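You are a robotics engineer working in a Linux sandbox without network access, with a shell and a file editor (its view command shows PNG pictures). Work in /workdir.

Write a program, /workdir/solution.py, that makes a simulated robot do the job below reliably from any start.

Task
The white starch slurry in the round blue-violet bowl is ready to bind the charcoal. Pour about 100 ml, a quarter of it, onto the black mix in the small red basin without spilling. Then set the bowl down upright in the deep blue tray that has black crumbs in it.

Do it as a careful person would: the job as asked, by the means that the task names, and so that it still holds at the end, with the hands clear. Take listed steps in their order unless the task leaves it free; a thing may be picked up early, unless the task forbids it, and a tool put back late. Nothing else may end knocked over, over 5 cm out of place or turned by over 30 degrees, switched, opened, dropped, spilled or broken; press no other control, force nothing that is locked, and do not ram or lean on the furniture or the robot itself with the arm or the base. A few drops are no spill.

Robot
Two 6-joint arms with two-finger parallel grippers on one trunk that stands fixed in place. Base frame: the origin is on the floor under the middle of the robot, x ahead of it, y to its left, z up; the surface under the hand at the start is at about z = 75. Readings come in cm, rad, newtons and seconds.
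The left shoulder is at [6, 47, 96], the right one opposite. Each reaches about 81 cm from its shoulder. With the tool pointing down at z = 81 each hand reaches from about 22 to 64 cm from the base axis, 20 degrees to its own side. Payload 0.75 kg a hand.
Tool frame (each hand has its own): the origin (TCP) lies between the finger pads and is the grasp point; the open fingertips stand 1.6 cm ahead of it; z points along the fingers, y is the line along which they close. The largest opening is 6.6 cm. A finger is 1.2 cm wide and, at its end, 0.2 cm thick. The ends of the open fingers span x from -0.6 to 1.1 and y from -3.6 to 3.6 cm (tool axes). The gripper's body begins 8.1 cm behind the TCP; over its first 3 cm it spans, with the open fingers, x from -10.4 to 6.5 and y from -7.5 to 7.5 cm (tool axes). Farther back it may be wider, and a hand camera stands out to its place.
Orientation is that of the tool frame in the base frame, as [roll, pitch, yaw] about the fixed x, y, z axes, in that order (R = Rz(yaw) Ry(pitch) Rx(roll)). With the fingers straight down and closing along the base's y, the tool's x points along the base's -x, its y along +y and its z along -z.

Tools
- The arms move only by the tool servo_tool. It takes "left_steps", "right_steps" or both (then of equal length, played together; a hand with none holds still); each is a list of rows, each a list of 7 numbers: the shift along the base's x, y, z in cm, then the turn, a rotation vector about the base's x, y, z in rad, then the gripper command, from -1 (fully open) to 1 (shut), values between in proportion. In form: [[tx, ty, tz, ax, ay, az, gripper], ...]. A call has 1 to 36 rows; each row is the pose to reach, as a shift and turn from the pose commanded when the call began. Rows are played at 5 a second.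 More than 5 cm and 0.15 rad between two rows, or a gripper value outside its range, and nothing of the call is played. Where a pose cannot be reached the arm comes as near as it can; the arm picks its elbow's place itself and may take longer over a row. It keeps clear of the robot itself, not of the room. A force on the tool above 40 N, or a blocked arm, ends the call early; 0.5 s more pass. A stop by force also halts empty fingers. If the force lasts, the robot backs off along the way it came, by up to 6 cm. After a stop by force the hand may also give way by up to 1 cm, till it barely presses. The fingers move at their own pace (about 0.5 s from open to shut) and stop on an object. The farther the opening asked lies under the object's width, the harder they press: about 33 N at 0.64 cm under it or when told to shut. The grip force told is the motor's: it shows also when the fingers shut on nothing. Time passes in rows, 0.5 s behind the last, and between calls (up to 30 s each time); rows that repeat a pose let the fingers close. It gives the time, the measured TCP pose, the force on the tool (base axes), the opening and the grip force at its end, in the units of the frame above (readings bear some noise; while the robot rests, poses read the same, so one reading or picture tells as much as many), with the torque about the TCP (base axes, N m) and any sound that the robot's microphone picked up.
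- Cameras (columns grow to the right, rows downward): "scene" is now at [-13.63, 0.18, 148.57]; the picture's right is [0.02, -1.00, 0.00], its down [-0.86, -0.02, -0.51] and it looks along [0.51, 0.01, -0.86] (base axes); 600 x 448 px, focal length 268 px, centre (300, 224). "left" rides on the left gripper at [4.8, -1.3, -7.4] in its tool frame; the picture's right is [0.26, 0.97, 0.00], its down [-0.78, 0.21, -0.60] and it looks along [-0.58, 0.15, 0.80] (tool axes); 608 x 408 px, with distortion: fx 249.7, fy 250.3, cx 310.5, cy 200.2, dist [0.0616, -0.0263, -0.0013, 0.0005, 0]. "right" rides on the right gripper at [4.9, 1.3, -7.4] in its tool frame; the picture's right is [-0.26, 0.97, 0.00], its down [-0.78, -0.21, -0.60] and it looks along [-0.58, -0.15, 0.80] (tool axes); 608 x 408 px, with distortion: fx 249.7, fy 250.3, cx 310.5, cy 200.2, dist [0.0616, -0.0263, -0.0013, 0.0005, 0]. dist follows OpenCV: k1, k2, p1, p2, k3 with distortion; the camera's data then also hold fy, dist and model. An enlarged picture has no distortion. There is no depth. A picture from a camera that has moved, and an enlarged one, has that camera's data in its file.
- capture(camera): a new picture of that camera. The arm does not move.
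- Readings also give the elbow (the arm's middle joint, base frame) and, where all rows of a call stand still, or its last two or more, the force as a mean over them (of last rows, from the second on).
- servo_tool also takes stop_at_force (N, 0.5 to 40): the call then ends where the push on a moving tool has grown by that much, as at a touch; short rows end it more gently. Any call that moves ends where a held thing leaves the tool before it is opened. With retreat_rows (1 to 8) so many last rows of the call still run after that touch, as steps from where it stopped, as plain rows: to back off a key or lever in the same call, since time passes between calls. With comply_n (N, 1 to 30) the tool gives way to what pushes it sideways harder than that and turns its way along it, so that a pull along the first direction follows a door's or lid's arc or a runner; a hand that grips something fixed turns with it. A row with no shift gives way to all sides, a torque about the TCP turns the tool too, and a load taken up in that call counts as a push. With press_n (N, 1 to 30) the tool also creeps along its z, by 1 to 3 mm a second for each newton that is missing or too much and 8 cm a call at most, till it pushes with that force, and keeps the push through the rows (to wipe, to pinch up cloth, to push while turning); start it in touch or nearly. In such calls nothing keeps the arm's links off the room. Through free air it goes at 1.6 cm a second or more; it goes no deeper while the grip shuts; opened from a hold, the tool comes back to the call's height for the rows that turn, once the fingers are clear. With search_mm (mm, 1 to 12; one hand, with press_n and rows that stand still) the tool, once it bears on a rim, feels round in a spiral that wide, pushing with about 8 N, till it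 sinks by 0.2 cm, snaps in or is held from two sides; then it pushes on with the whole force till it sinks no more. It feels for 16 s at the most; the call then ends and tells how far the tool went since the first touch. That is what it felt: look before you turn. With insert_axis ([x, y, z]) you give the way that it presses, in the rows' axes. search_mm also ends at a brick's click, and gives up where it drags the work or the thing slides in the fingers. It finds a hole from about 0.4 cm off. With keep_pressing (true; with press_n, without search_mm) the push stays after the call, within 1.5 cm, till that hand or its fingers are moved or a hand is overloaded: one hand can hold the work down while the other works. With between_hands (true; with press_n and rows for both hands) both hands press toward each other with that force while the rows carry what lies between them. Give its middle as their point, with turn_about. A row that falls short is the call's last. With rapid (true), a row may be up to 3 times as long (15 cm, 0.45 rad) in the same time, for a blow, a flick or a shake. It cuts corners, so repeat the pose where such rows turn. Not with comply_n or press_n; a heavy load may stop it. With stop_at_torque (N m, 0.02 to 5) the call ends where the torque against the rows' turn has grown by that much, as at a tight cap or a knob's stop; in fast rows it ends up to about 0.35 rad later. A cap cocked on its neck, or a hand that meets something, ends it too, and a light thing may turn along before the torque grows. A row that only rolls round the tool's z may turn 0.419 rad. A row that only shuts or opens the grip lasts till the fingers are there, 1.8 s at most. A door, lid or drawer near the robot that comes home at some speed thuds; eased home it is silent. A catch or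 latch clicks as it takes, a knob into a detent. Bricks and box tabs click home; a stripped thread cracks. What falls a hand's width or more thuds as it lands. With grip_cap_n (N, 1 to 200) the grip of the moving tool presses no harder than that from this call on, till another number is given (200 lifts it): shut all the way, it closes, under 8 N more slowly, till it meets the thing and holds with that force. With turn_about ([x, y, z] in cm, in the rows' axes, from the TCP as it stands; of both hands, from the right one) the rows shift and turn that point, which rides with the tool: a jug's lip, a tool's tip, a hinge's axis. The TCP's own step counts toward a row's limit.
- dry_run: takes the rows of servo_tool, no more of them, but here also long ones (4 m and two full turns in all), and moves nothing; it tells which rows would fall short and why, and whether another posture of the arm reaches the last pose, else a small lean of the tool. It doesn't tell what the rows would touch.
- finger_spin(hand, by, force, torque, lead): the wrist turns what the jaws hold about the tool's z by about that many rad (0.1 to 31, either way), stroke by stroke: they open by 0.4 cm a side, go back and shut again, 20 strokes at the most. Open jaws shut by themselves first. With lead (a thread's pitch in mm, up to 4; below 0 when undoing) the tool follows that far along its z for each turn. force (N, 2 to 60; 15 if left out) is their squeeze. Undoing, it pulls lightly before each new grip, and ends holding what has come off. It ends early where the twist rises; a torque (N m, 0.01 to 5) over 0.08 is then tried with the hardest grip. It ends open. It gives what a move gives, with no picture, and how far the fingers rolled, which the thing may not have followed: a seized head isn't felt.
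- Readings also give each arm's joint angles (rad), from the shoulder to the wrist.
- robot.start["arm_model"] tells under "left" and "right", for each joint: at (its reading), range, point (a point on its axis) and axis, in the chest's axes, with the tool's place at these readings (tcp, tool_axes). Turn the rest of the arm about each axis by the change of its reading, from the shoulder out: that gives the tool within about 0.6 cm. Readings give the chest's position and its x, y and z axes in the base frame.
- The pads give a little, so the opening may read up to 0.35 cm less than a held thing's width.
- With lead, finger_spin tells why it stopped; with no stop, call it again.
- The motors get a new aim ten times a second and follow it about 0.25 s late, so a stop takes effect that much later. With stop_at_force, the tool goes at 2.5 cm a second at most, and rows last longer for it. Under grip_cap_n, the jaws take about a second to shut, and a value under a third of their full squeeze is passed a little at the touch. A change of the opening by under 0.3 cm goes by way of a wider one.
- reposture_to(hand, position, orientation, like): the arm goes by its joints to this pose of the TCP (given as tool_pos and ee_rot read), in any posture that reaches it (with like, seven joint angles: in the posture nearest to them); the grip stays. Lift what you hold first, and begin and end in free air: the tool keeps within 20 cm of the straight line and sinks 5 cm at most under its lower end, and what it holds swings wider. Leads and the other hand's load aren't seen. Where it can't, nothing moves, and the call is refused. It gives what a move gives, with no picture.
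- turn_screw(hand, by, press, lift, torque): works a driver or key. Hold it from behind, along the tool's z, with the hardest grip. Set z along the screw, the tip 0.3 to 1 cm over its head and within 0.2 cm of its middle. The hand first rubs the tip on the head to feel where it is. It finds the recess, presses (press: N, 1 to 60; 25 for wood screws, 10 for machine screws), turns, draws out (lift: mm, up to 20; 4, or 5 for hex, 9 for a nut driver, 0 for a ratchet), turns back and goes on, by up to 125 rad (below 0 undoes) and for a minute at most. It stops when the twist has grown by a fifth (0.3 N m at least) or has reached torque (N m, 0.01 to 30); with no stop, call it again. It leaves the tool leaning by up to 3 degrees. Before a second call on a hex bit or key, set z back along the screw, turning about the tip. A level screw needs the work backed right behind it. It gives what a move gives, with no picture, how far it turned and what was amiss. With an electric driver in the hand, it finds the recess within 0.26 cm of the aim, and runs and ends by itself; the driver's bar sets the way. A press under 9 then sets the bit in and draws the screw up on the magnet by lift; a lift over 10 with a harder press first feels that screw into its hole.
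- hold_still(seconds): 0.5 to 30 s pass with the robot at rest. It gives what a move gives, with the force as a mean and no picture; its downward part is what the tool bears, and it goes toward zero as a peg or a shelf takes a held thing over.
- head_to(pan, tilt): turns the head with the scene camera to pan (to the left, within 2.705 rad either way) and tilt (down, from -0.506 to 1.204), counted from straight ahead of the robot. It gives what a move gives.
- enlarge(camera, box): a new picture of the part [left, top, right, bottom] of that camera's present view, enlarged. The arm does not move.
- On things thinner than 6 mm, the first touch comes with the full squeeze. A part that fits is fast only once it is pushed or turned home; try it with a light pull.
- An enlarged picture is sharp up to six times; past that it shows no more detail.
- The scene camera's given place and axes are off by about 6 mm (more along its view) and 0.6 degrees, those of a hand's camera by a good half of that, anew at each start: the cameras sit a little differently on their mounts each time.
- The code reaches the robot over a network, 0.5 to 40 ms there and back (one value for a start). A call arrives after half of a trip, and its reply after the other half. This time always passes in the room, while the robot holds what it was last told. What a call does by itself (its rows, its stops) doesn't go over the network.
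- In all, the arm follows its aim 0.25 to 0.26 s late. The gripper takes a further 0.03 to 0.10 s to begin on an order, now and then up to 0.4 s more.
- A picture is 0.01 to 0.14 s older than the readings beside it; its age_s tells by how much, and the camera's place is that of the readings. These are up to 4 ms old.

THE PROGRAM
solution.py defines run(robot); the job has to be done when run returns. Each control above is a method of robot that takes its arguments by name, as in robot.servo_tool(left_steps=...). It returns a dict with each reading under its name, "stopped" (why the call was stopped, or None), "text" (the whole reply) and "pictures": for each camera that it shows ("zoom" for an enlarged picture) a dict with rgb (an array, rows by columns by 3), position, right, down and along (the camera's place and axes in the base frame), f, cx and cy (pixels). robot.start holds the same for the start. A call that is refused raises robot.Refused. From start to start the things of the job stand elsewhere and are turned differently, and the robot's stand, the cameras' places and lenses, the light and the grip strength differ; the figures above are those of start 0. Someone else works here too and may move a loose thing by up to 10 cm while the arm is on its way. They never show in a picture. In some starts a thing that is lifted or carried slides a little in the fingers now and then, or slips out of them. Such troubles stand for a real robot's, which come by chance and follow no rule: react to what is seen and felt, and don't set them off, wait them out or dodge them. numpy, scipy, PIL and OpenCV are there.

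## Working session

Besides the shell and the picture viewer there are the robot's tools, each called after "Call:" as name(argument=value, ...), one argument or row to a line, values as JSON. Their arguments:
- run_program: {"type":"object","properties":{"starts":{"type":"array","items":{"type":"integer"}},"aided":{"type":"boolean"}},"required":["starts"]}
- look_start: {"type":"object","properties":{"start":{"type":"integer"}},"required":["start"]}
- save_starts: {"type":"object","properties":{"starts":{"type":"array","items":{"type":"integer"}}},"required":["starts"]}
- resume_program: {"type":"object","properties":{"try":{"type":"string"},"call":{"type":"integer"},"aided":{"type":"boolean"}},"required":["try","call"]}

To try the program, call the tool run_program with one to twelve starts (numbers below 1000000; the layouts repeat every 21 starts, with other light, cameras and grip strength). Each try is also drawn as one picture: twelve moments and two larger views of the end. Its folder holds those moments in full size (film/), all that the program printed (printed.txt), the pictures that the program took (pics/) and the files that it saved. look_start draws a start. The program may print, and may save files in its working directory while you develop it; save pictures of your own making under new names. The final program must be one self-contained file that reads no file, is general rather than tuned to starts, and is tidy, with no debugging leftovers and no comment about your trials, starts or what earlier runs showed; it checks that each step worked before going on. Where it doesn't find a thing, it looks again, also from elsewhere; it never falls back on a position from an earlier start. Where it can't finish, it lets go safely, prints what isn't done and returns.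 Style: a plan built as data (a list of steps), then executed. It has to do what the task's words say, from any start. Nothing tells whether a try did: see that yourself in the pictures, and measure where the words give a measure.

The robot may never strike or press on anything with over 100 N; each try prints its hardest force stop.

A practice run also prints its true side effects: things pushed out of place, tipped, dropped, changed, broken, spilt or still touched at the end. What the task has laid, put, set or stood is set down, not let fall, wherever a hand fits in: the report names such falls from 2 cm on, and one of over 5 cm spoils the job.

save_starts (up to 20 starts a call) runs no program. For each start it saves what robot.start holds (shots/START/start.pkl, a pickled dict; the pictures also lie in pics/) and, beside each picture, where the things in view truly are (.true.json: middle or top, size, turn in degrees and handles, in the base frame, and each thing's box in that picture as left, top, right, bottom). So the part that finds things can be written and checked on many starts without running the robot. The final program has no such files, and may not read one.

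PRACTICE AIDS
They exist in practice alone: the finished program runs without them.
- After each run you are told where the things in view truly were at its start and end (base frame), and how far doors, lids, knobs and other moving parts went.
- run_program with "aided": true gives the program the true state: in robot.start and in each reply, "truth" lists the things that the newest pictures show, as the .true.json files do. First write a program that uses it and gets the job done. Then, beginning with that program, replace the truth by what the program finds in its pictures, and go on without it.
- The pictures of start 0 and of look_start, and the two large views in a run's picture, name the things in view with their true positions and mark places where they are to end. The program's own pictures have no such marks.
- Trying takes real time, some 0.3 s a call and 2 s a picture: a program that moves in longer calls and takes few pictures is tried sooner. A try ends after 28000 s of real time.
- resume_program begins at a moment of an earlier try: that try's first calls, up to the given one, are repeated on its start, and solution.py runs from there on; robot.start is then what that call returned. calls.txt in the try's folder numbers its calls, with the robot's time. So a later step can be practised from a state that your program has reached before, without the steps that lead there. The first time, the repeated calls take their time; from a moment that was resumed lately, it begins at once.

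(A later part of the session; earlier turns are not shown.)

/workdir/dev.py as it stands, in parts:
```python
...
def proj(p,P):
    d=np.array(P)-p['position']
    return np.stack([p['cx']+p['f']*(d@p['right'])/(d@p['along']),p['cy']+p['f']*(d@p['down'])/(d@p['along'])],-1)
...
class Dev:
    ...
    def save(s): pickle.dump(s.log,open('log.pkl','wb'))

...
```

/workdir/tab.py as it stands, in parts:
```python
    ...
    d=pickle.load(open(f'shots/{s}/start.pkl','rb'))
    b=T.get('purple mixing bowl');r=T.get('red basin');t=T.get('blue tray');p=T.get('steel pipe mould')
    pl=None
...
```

View /workdir/m.png

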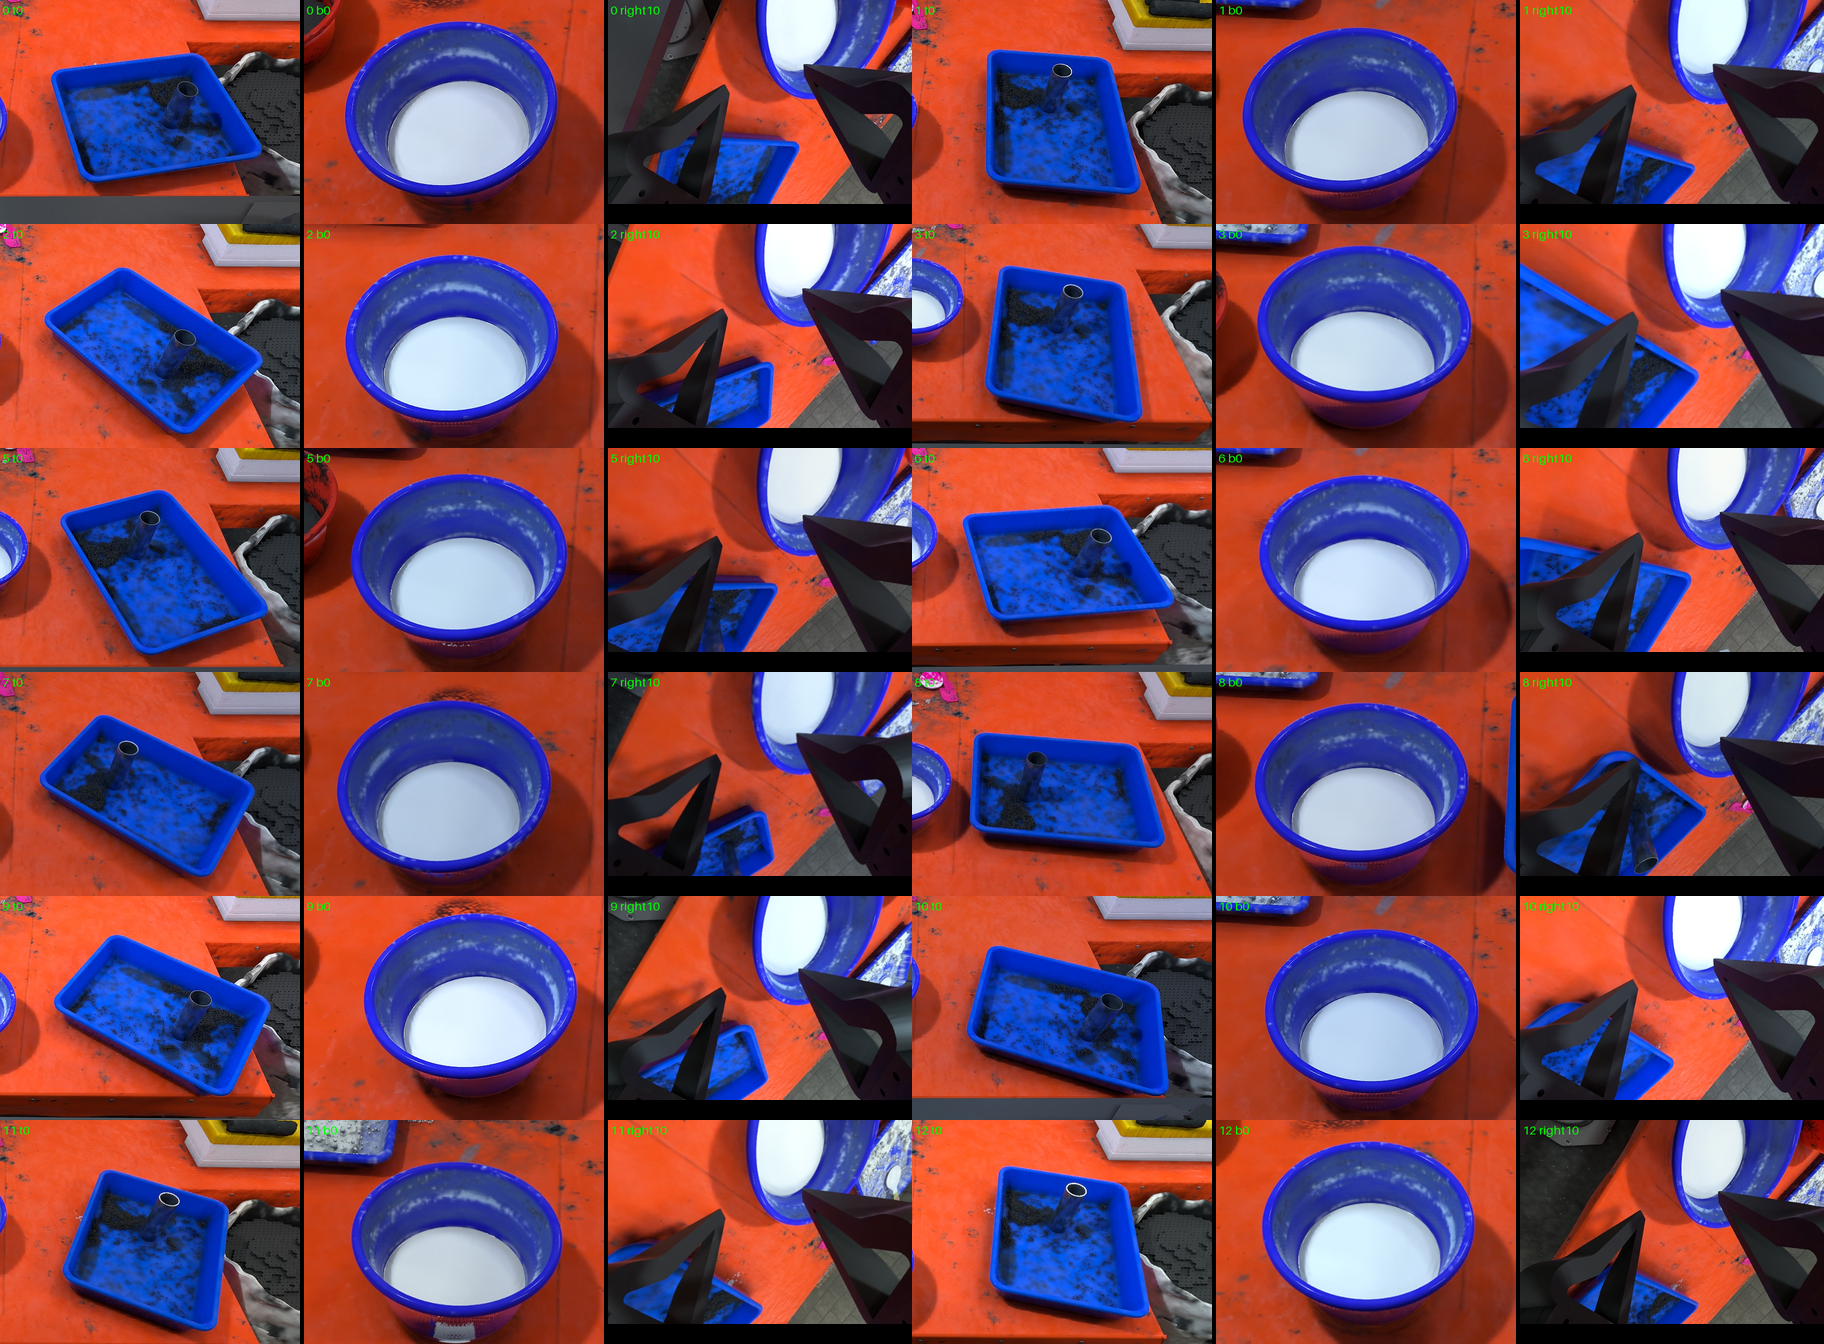

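```bash
cd /workdir; python3 - <<'E'
import pickle,numpy as np,cv2
from PIL import Image
for s in (0,7,9):
    L=pickle.load(open(f'runs/010_start{s}/log.pkl','rb'))
    im=L['b0']['pic']['rgb']
    m=(im[:,300,2].astype(int)-im[:,300,0]>40); ys=np.where(m)[0]; 
    y0=ys[0]
    print(s,'far',[tuple(int(v) for v in im[y,300]) for y in range(y0-4,y0+26,2)])
    w=np.where(im[:,300].min(1)>150)[0]; y1=w[-1]
    print(s,'near',[tuple(int(v) for v in im[y,300]) for y in range(y1-2,y1+40,2)])
    t=L['t0']['pic']['rgb']; mm=(t[...,2].astype(int)-t[...,0]>80); print('tray',np.percentile(t[mm],[10,50,90],axis=0).tolist())
    r=L['r0']['pic']['rgb']; print('basin',[tuple(int(v) for v in r[y,300]) for y in range(40,90,3)]);print([tuple(int(v) for v in r[y,300]) for y in range(290,380,4)])
L=pickle.load(open(f'runs/010_start0/log.pkl','rb'))
L2=pickle.load(open(f'runs/009_start4/log.pkl','rb'))
W=[]
for im in (L['b0']['pic']['rgb'],L2['p50']['pic']['rgb'],L['r0']['pic']['rgb']):
    f=im.astype(np.float32); R,G,B=f[...,0],f[...,1],f[...,2]
    a=(B-np.maximum(R,G)); b=(B-np.maximum(R,G))/(B+30)*255
    if len(W)==2: a=(R-2*G-B*0)+50; b=(R-G*2)/(R+20)*255
    W.append(np.hstack([im]+[cv2.cvtColor(np.clip(x,0,255).astype(np.uint8),cv2.COLOR_GRAY2RGB) for x in (a,b)]))
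Image.fromarray(np.vstack(W)).save('m.png')
E
```

```text
0 far [(210, 67, 27), (208, 68, 48), (114, 49, 155), (43, 38, 212), (42, 43, 219), (41, 42, 212), (34, 35, 200), (30, 30, 188), (28, 29, 174), (29, 31, 158), (31, 38, 146), (37, 48, 140), (45, 57, 135), (43, 58, 127), (42, 56, 125)]
0 near [(191, 205, 225), (225, 236, 255), (25, 27, 178), (36, 34, 207), (35, 34, 206), (34, 34, 203), (31, 30, 194), (27, 26, 183), (26, 26, 171), (24, 23, 152), (21, 20, 128), (17, 15, 99), (9, 8, 75), (14, 1, 51), (64, 22, 42), (71, 21, 34), (66, 19, 31), (61, 18, 28), (56, 17, 27), (53, 15, 26), (48, 12, 23)]
tray [[0.0, 36.0, 126.0], [11.0, 62.0, 176.0], [31.0, 80.0, 217.0]]
basin [(126, 38, 19), (147, 45, 21), (157, 49, 25), (168, 52, 26), (176, 56, 30), (181, 56, 30), (179, 58, 45), (198, 55, 47), (202, 75, 73), (170, 32, 24), (168, 31, 23), (151, 27, 18), (136, 27, 20), (96, 21, 13), (111, 26, 19), (136, 28, 19), (138, 29, 18)]
[(53, 55, 60), (54, 58, 61), (54, 57, 60), (54, 57, 60), (53, 56, 59), (52, 56, 60), (50, 53, 58), (53, 55, 60), (52, 55, 59), (52, 54, 59), (68, 38, 38), (149, 57, 58), (153, 37, 29), (159, 30, 19), (132, 20, 10), (114, 11, 2), (105, 22, 5), (137, 24, 7), (120, 18, 4), (97, 15, 3), (112, 16, 5), (78, 11, 2), (71, 10, 3)]
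7 far [(142, 48, 28), (162, 59, 58), (112, 61, 160), (35, 29, 192), (29, 29, 200), (28, 28, 196), (25, 26, 187), (22, 24, 176), (24, 26, 166), (25, 29, 152), (28, 35, 143), (30, 41, 136), (34, 48, 133), (38, 53, 130), (37, 54, 128)]
7 near [(163, 183, 209), (173, 192, 228), (77, 87, 190), (30, 32, 188), (35, 37, 197), (33, 35, 192), (32, 33, 188), (27, 28, 178), (23, 23, 167), (20, 18, 155), (17, 16, 137), (11, 11, 109), (8, 6, 82), (19, 4, 63), (65, 20, 53), (81, 22, 36), (71, 18, 32), (72, 21, 34), (73, 22, 35), (61, 16, 32), (60, 16, 34)]
tray [[0.0, 33.0, 127.0], [7.0, 55.0, 172.0], [24.0, 75.0, 211.0]]
basin [(175, 65, 41), (169, 66, 44), (173, 68, 44), (183, 68, 44), (186, 69, 42), (183, 68, 42), (183, 68, 40), (189, 66, 37), (194, 67, 36), (194, 68, 37), (173, 56, 44), (167, 41, 34), (183, 79, 78), (147, 29, 25), (140, 30, 22), (120, 24, 16), (87, 20, 16)]
[(41, 47, 52), (45, 49, 56), (43, 49, 54), (42, 48, 54), (39, 46, 51), (41, 47, 52), (43, 48, 54), (42, 47, 52), (41, 48, 53), (41, 47, 53), (41, 45, 51), (38, 43, 48), (41, 47, 52), (46, 39, 40), (84, 41, 44), (92, 39, 38), (127, 31, 27), (118, 21, 17), (92, 8, 4), (87, 19, 9), (85, 22, 9), (95, 18, 5), (83, 14, 3)]
9 far [(232, 80, 38), (212, 83, 98), (79, 48, 211), (47, 50, 246), (71, 81, 252), (87, 97, 255), (26, 28, 207), (34, 35, 212), (31, 34, 193), (32, 39, 173), (39, 50, 161), (47, 59, 150), (52, 65, 143), (51, 65, 146), (48, 65, 152)]
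9 near [(222, 241, 252), (251, 255, 255), (32, 36, 204), (46, 48, 242), (44, 46, 239), (44, 45, 234), (40, 40, 225), (35, 34, 212), (31, 31, 200), (26, 26, 179), (22, 22, 156), (16, 15, 125), (12, 8, 92), (26, 2, 62), (127, 60, 88), (92, 26, 49), (85, 24, 48), (81, 22, 45), (80, 23, 46), (77, 21, 44), (75, 22, 45)]
tray [[0.0, 42.0, 137.0], [12.0, 66.0, 205.0], [37.0, 95.0, 249.0]]
basin [(249, 88, 47), (247, 86, 47), (248, 87, 46), (249, 92, 56), (193, 53, 45), (120, 52, 51), (80, 39, 38), (88, 35, 30), (107, 29, 25), (110, 28, 21), (110, 28, 20), (121, 25, 19), (115, 28, 20), (80, 30, 21), (53, 25, 22), (60, 25, 28), (56, 26, 30)]
[(60, 66, 71), (61, 65, 71), (42, 45, 50), (33, 35, 39), (52, 58, 63), (155, 65, 58), (196, 66, 61), (197, 49, 40), (182, 38, 26), (147, 24, 13), (122, 9, 0), (180, 39, 14), (183, 36, 7), (135, 31, 6), (104, 25, 5), (104, 23, 5), (124, 19, 2), (138, 17, 1), (130, 14, 0), (120, 13, 2), (101, 6, 0), (68, 5, 0), (38, 2, 1)]
```

View /workdir/m.png

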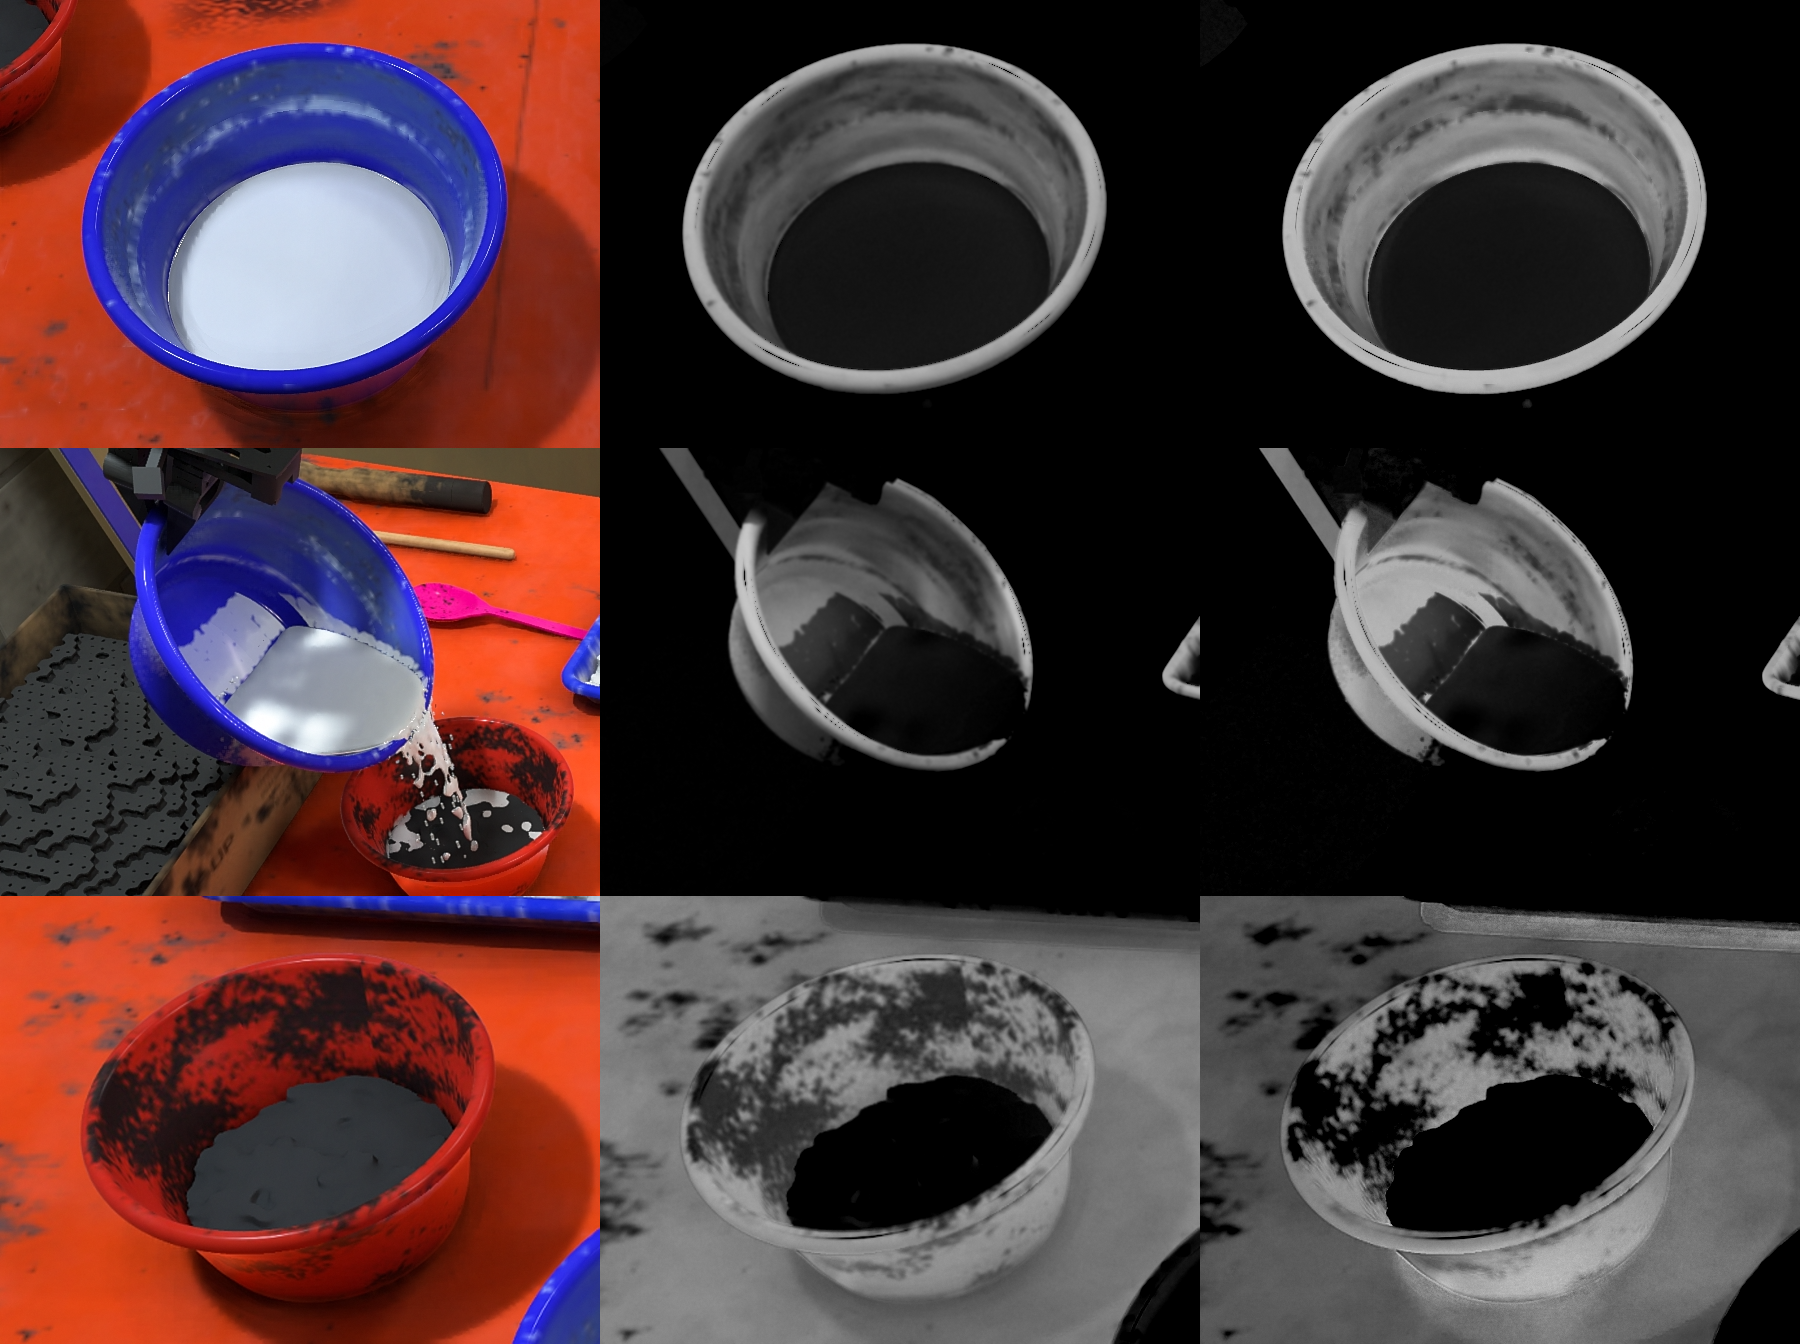

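```bash
cd /workdir; cat > vis.py <<'E'
import cv2, numpy as np
from scipy.optimize import least_squares
from scipy.spatial.transform import Rotation as Rot
UP=np.array([0,0,1.])
def unit(v):
    v=np.asarray(v,float); return v/np.linalg.norm(v,axis=-1,keepdims=True)
class View:
    def __init__(s,pic):
        s.rgb=np.asarray(pic['rgb'],np.float32); s.eye=np.array(pic['position'],float)
        s.axes=Rot.from_matrix(np.array([pic['right'],pic['down'],pic['along']])).as_matrix()
        s.f=np.array([pic['f'],pic.get('fy',pic['f'])]); s.c=np.array([pic['cx'],pic['cy']]); s.dist=np.array(pic.get('dist',np.zeros(5)),float)
        r,g,b=np.moveaxis(s.rgb,-1,0)
        s.blue=np.maximum(b-np.maximum(r,g),0)
    def project(s,P):
        d=(np.asarray(P)-s.eye)@s.axes.T
        xy=d[...,:2]/np.maximum(d[...,2:],0.5)
        x,y=xy[...,0],xy[...,1]; k1,k2,p1,p2,k3=s.dist; r2=np.minimum(x*x+y*y,2.5)
        k=1+r2*(k1+r2*(k2+r2*k3))
        xy=np.stack([x*k+2*p1*x*y+p2*(r2+2*x*x),y*k+p1*(r2+2*y*y)+2*p2*x*y],-1)
        return xy*s.f+s.c
    def sample(s,img,P):
        uv=s.project(P).astype(np.float32)+np.float32(OFF)
        sh=uv.shape[:-1]; uv=uv.reshape(-1,sh[-1],2)
        return cv2.remap(img,uv[...,0],uv[...,1],cv2.INTER_LINEAR,borderMode=cv2.BORDER_CONSTANT,borderValue=(np.nan,)*4).reshape(sh+img.shape[2:])
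OFF=-0.5
def basis(n):
    a=unit(np.cross([0,1.,0],n)); return a,np.cross(n,a)
ANG=np.linspace(0,2*np.pi,120,endpoint=False)
def ring(eye,c,n,R,tube,ang=ANG):
    """silhouette points of a torus and their outward directions across the line of sight"""
    a,b=basis(n); e=np.cos(ang)[:,None]*a+np.sin(ang)[:,None]*b
    P=c+R*e; t=np.cross(n,e); m=unit(np.cross(t,P-eye)); m*=np.sign(np.sum(m*e,1))[:,None]
    return P+tube*m,m
def edges(V,img,P,m,reach,least,step=0.04,blur=0.08):
    t=np.arange(-reach,reach+1e-6,step)
    prof=V.sample(img,P[:,None]+t[None,:,None]*m[:,None])
    from scipy.ndimage import gaussian_filter1d
    g=np.nan_to_num(-gaussian_filter1d(prof,blur/step,axis=1,order=1,mode='nearest')/step*blur*2.5)
    k=np.argmax(g[:,1:-1]*(1-0.5*(t[1:-1]/reach)**2),1)+1; i=np.arange(len(P))
    a,b,c=g[i,k-1],g[i,k],g[i,k+1]
    ok=(b>least)&(b>=a)&(b>=c)
    off=t[k]+step*np.clip(0.5*(a-c)/np.minimum(a-2*b+c,-1e-6),-1,1)
    return P+off[:,None]*m,ok,b
def gap(eye,Q,c,n,R):
    """signed distance between the sight lines through Q and a circle (positive outside)"""
    d=unit(Q-eye); X=eye+d*(((c-eye)@n)/(d@n))[:,None]
    P=c+R*unit(X-c)
    for _ in range(3):
        t=unit(np.cross(n,P-c)); m=unit(np.cross(t,d)); w=np.cross(d,m)
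        P=c+R*unit(P+t*(np.sum((eye-P)*w,1)/np.sum(t*w,1))[:,None]-c)
    m=unit(np.cross(np.cross(n,P-c),d)); m*=np.sign(np.sum(m*(P-c),1))[:,None]
    return np.sum((eye-P)*m,1)
E
cat > cal1.py <<'E'
from vis import *
import pickle,glob
np.set_printoptions(precision=2,suppress=True,linewidth=200)
res=[];dev=[]
for r in sorted(glob.glob('runs/010_*'))+['runs/009_start4']:
    L=pickle.load(open(r+'/log.pkl','rb')); e=L['b0']; V=View(e['pic'])
    t=[t for t in e['truth'] if t['name']=='purple mixing bowl'][0]
    c=np.array(t['centre'][:2]+[84.8]); n=UP.copy(); R=10.7; tube=.5
    for reach in (2,1,.5,.3):
        P,m=ring(V.eye,c,n,R,tube); Q,ok,st=edges(V,V.blue,P,m,reach,20)
        def f(x): return gap(V.eye,Q[ok],x[:3],unit([x[3],x[4],1]),R)-tube
        s=least_squares(f,np.r_[c,n[:2]/n[2]],loss='cauchy',f_scale=reach*.2); c=s.x[:3]; n=unit([*s.x[3:],1])
    rs=f(s.x)
    # inner edge where it borders on slurry
    P,m=ring(V.eye,c,n,R,-tube); Qi,oki,sti=edges(V,V.blue,P,-m,.5,90); gi=gap(V.eye,Qi[oki],c,n,R)
    # slurry circle
    h=7.0;rl=7.7
    for reach in (1.5,.6,.3):
        P,m=ring(V.eye,c-n*h,n,rl,0); Q,ok,st=edges(V,-V.blue,P,m,reach,25); ok&=gap(V.eye,P,c,n,R)<-.9
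        g=lambda x: gap(V.eye,Q[ok],c-n*x[0],n,x[1])
        s2=least_squares(g,[h,rl],loss='cauchy',f_scale=reach*.2); h,rl=s2.x
    print(r[5:],t['yaw'],'dc',c-(t['centre'][:2]+[84.8]),'ddist',round(np.linalg.norm(c-V.eye)-np.linalg.norm(np.array(t['centre'][:2]+[84.8])-V.eye),2),'tilt',np.degrees(n[:2]),'rms',rs.std().round(3),len(rs),'inner',np.median(gi).round(2),'slurry',s2.x,g(s2.x).std().round(3),ok.sum())
    print('    ',(rs[::6]*100).round().astype(int))
E
python3 cal1.py
```

```text
010_start0 -174.0 dc [ 0.64  0.15 -0.74] ddist 0.99 tilt [-0.63 -0.03] rms 0.014 120 inner -0.56 slurry [6.98 8.02] 0.017 70
     [-2 -1 -1  1  1  1  1 -1 -2 -1  0  2  1 -1 -2  0  0  0  3  0]
010_start1 70.0 dc [-0.04  1.47 -0.31] ddist 0.39 tilt [-0.45 -0.77] rms 0.012 119 inner -0.56 slurry [6.98 8.03] 0.016 64
     [ 0 -1 -1  0  1  0  1  0  0 -1 -2  0  2  1 -1  0 -1  1  1  1]
010_start10 166.0 dc [-0.51 -0.61 -0.61] ddist 0.11 tilt [-0.16  0.18] rms 0.01 120 inner -0.57 slurry [6.94 8.01] 0.023 64
     [ 0 -2  1  1 -1  0 -1  1  1  0 -2 -1  2  1 -2  0  0  1  1  0]
010_start11 180.0 dc [-0.3  -0.28 -1.71] ddist 1.01 tilt [-0.31 -0.17] rms 0.01 120 inner -0.57 slurry [6.92 7.99] 0.015 61
     [ 0 -1  2  0  0  0 -1  1  1 -1 -2  0  1  1  0  0  0  0  0  2]
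010_start12 110.0 dc [ 0.69 -0.25 -0.4 ] ddist 0.74 tilt [-0.19  0.02] rms 0.014 115 inner -0.56 slurry [7.04 8.06] 0.023 66
     [-2 -1  1  1  0  1 -1 -1 -1  1  1  4 -2 -1  1  0  0  2 -1 -1]
010_start2 -168.0 dc [-0.16  0.14 -0.83] ddist 0.55 tilt [-0.12 -0.18] rms 0.008 120 inner -0.52 slurry [6.9  7.99] 0.017 67
     [ 0 -1  0  1  1  0  0  0  1  0  1  1 -2 -1 -1  1  0  0  1  0]
010_start3 90.0 dc [0.39 0.23 0.47] ddist -0.06 tilt [-0.91 -0.46] rms 0.011 120 inner -0.6 slurry [6.99 8.05] 0.019 59
     [-1  0  0  1 -2  0  0  1  1 -2 -1  1  1  0 -1 -1 -1  1  0  0]
010_start5 92.0 dc [-0.58 -0.73  0.43] ddist -0.76 tilt [-0.34 -0.18] rms 0.011 120 inner -0.54 slurry [6.94 8.03] 0.02 63
     [ 0  0  0 -1  0  1  1 -1  2  0 -3 -1  1  1 -1  1 -1 -2  1  1]
010_start6 -172.0 dc [ 0.94  0.16 -0.81] ddist 1.24 tilt [-0.09  0.08] rms 0.01 120 inner -0.57 slurry [6.86 7.98] 0.018 60
     [ 0 -1  0  1 -1 -1 -1  1  1 -2 -2 -1  1  1  0 -2 -1  1  1  0]
010_start7 -2.0 dc [-0.32  0.91 -0.54] ddist 0.3 tilt [-0.63 -0.2 ] rms 0.013 117 inner -0.54 slurry [6.97 8.02] 0.019 69
     [-1 -1 -1  0 -1  1  1 -1  0  0 -1  1  3  0  0 -1 -1  1  1  0]
010_start8 97.0 dc [-0.23  0.41 -0.33] ddist 0.09 tilt [-0.32 -0.15] rms 0.014 118 inner -0.57 slurry [6.95 8.05] 0.018 61
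     [ 1  0  0  0 -1  1  1  0  2 -1 -3 -1  2  2  0 -3 -1  0  1  1]
010_start9 114.0 dc [ 0.91 -1.88  0.24] ddist 0.25 tilt [-0.63  0.48] rms 0.009 120 inner -0.56 slurry [7.04 8.06] 0.023 65
     [ 0  0 -1  0  1  0  0  0  0 -2  1  1  1  0 -1  0  0  2  1  0]
009_start4 90.0 dc [ 0.7  -0.25 -1.13] ddist 1.31 tilt [-0.22 -0.64] rms 0.012 120 inner -0.54 slurry [6.98 8.06] 0.016 63
     [ 0  0  0  0 -1  0  0  1  2 -2 -3 -1  1  1  0  0 -1  1  1  0]
```

```bash
cd /workdir; cat >> vis.py <<'E'
RIM_R,RIM_TUBE=10.62,0.52
def fit_rim(V,c,n,reaches=(2,1,.5,.3),img=None,R=RIM_R,tube=RIM_TUBE):
    img=V.blue if img is None else img
    for reach in reaches:
        P,m=ring(V.eye,c,n,R,tube); Q,ok,st=edges(V,img,P,m,reach,20)
        a,b=basis(n); n0=n
        f=lambda x: gap(V.eye,Q[ok],x[:3],unit(n0+x[3]*a+x[4]*b),R)-tube
        s=least_squares(f,np.r_[c,0,0],loss='cauchy',f_scale=reach*.15); c=s.x[:3]; n=unit(n0+s.x[3]*a+s.x[4]*b)
    return c,n,np.sum(np.abs(f(s.x))<0.06)/len(P)
def fit_disc(V,c,n,h=7.0,rl=8.0):
    for reach in (1.5,.6,.3):
        P,m=ring(V.eye,c-n*h,UP,rl,0); Q,ok,st=edges(V,-V.blue,P,m,reach,25); ok&=gap(V.eye,P,c,n,RIM_R)<-.9
        g=lambda x: gap(V.eye,Q[ok],c-n*x[0],UP,x[1])
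        s2=least_squares(g,[h,rl],loss='cauchy',f_scale=reach*.15); h,rl=s2.x
    return h,rl,np.median(np.abs(g(s2.x)))
E
cat > cal2.py <<'E'
from vis import *
import pickle,glob
from PIL import Image,ImageDraw
np.set_printoptions(precision=2,suppress=True,linewidth=200)
L=pickle.load(open('runs/009_start4/log.pkl','rb'))
plot=Image.new('RGB',(1200,1200),'white');dr=ImageDraw.Draw(plot)
for i in range(13): dr.line([(i*100,0),(i*100,1200)],fill=(200,200,200));dr.line([(0,i*100),(1200,i*100)],fill=(200,200,200))
for k,e in L.items():
    if k[0] not in 'pqb': continue
    V=View(e['pic']); t=[t for t in e['truth'] if t['name']=='purple mixing bowl'][0]
    th=np.radians(t['tilt']); n=np.array([0,-np.sin(th),np.cos(th)]); c=np.array(t['centre'])+4.63*n+[.3,-.25,-.8]
    c,n,q=fit_rim(V,c,n)
    tilt=np.degrees(np.arccos(n[2]))
    print(k,t['tilt'],round(tilt,2),n,c-4.63*n-t['centre'],round(q,2), np.array(fit_disc(V,c,n)) if tilt<10 else '')
    if k in('p25','p56b','p60b','p66b','p45'):
        r,g,b=np.moveaxis(V.rgb,-1,0); m=((b-np.maximum(r,g))/(b+1)<0.2)&(g>90)&(r<b*1.05)
        nl,lab,st,_=cv2.connectedComponentsWithStats(cv2.morphologyEx(m.astype(np.uint8),cv2.MORPH_OPEN,np.ones((5,5))))
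        u=V.project(c-3*n-[0,0,4]).astype(int); mm=lab==lab[u[1],u[0]]
        cs=max(cv2.findContours(mm.astype(np.uint8),cv2.RETR_EXTERNAL,cv2.CHAIN_APPROX_NONE)[0],key=len)[:,0]+.5
        d=np.c_[(cs-V.c)/V.f,np.ones(len(cs))]@V.axes
        if k=='p25': continue
        zl=c[2]-RIM_R*np.sin(np.radians(tilt))+RIM_TUBE+0.1
        X=V.eye+d*((zl-V.eye[2])/d[:,2])[:,None]-c; h=-(X@n); rr=np.linalg.norm(X+h[:,None]*n,axis=1)
        col={'p45':'red','p56b':'green','p60b':'blue','p66b':'black'}[k]
        for a,b in zip(rr,h): dr.ellipse([a*100-2,(b+1)*100-2,a*100+2,(b+1)*100+2],fill=col)
plot.resize((800,800)).save('m.png')
E
python3 cal2.py
```

```text
b0 0 0.66 [-0.   -0.01  1.  ] [ 0.39 -0.2  -0.71] 1.0 [6.91 8.01 0.01]
b1 2 1.72 [ 0.03 -0.01  1.  ] [ 0.93 -0.31 -1.27] 0.72 [7.11 8.2  0.06]
p0 3 2.89 [-0.04 -0.03  1.  ] [ 0.29 -0.4  -0.21] 0.89 [6.75 7.89 0.03]
p25 25 25.11 [-0.02 -0.42  0.91] [ 0.42 -0.34 -0.19] 0.75 
p45 45 44.71 [-0.02 -0.7   0.71] [ 0.35 -0.35 -0.17] 0.7 
p50 49 49.57 [-0.01 -0.76  0.65] [ 0.3  -0.38 -0.05] 0.61 
p53 53 52.83 [ 0.01 -0.8   0.6 ] [ 0.18 -0.46 -0.  ] 0.62 
p56 55 55.43 [ 0.01 -0.82  0.57] [ 0.27 -0.36 -0.04] 0.64 
p56b 55 55.42 [ 0.01 -0.82  0.57] [ 0.22 -0.38 -0.12] 0.65 
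p58 57 57.37 [-0.   -0.84  0.54] [ 0.27 -0.39 -0.12] 0.66 
p58b 57 57.37 [-0.   -0.84  0.54] [ 0.29 -0.4  -0.13] 0.63 
p60 59 59.52 [ 0.01 -0.86  0.51] [ 0.32 -0.41 -0.13] 0.67 
p60b 59 59.36 [ 0.01 -0.86  0.51] [ 0.33 -0.29 -0.2 ] 0.64 
p62 61 61.05 [ 0.01 -0.87  0.48] [ 0.34 -0.3  -0.15] 0.58 
p62b 61 61.12 [ 0.01 -0.88  0.48] [ 0.3  -0.38 -0.13] 0.62 
p64 63 63.12 [ 0.01 -0.89  0.45] [ 0.33 -0.41 -0.1 ] 0.66 
p64b 63 63.21 [ 0.01 -0.89  0.45] [ 0.2  -0.34 -0.08] 0.61 
p66 65 64.82 [ 0.02 -0.9   0.43] [ 0.31 -0.33 -0.2 ] 0.62 
p66b 65 64.67 [ 0.02 -0.9   0.43] [ 0.47 -0.21 -0.26] 0.61 
q0 1 1.13 [ 0.01 -0.02  1.  ] [ 0.19 -0.41 -0.19] 0.8 [6.47 7.55 0.02]
b2 0 0.67 [-0.   -0.01  1.  ] [ 0.38 -0.16 -0.7 ] 1.0 [5.35 7.29 0.06]
```

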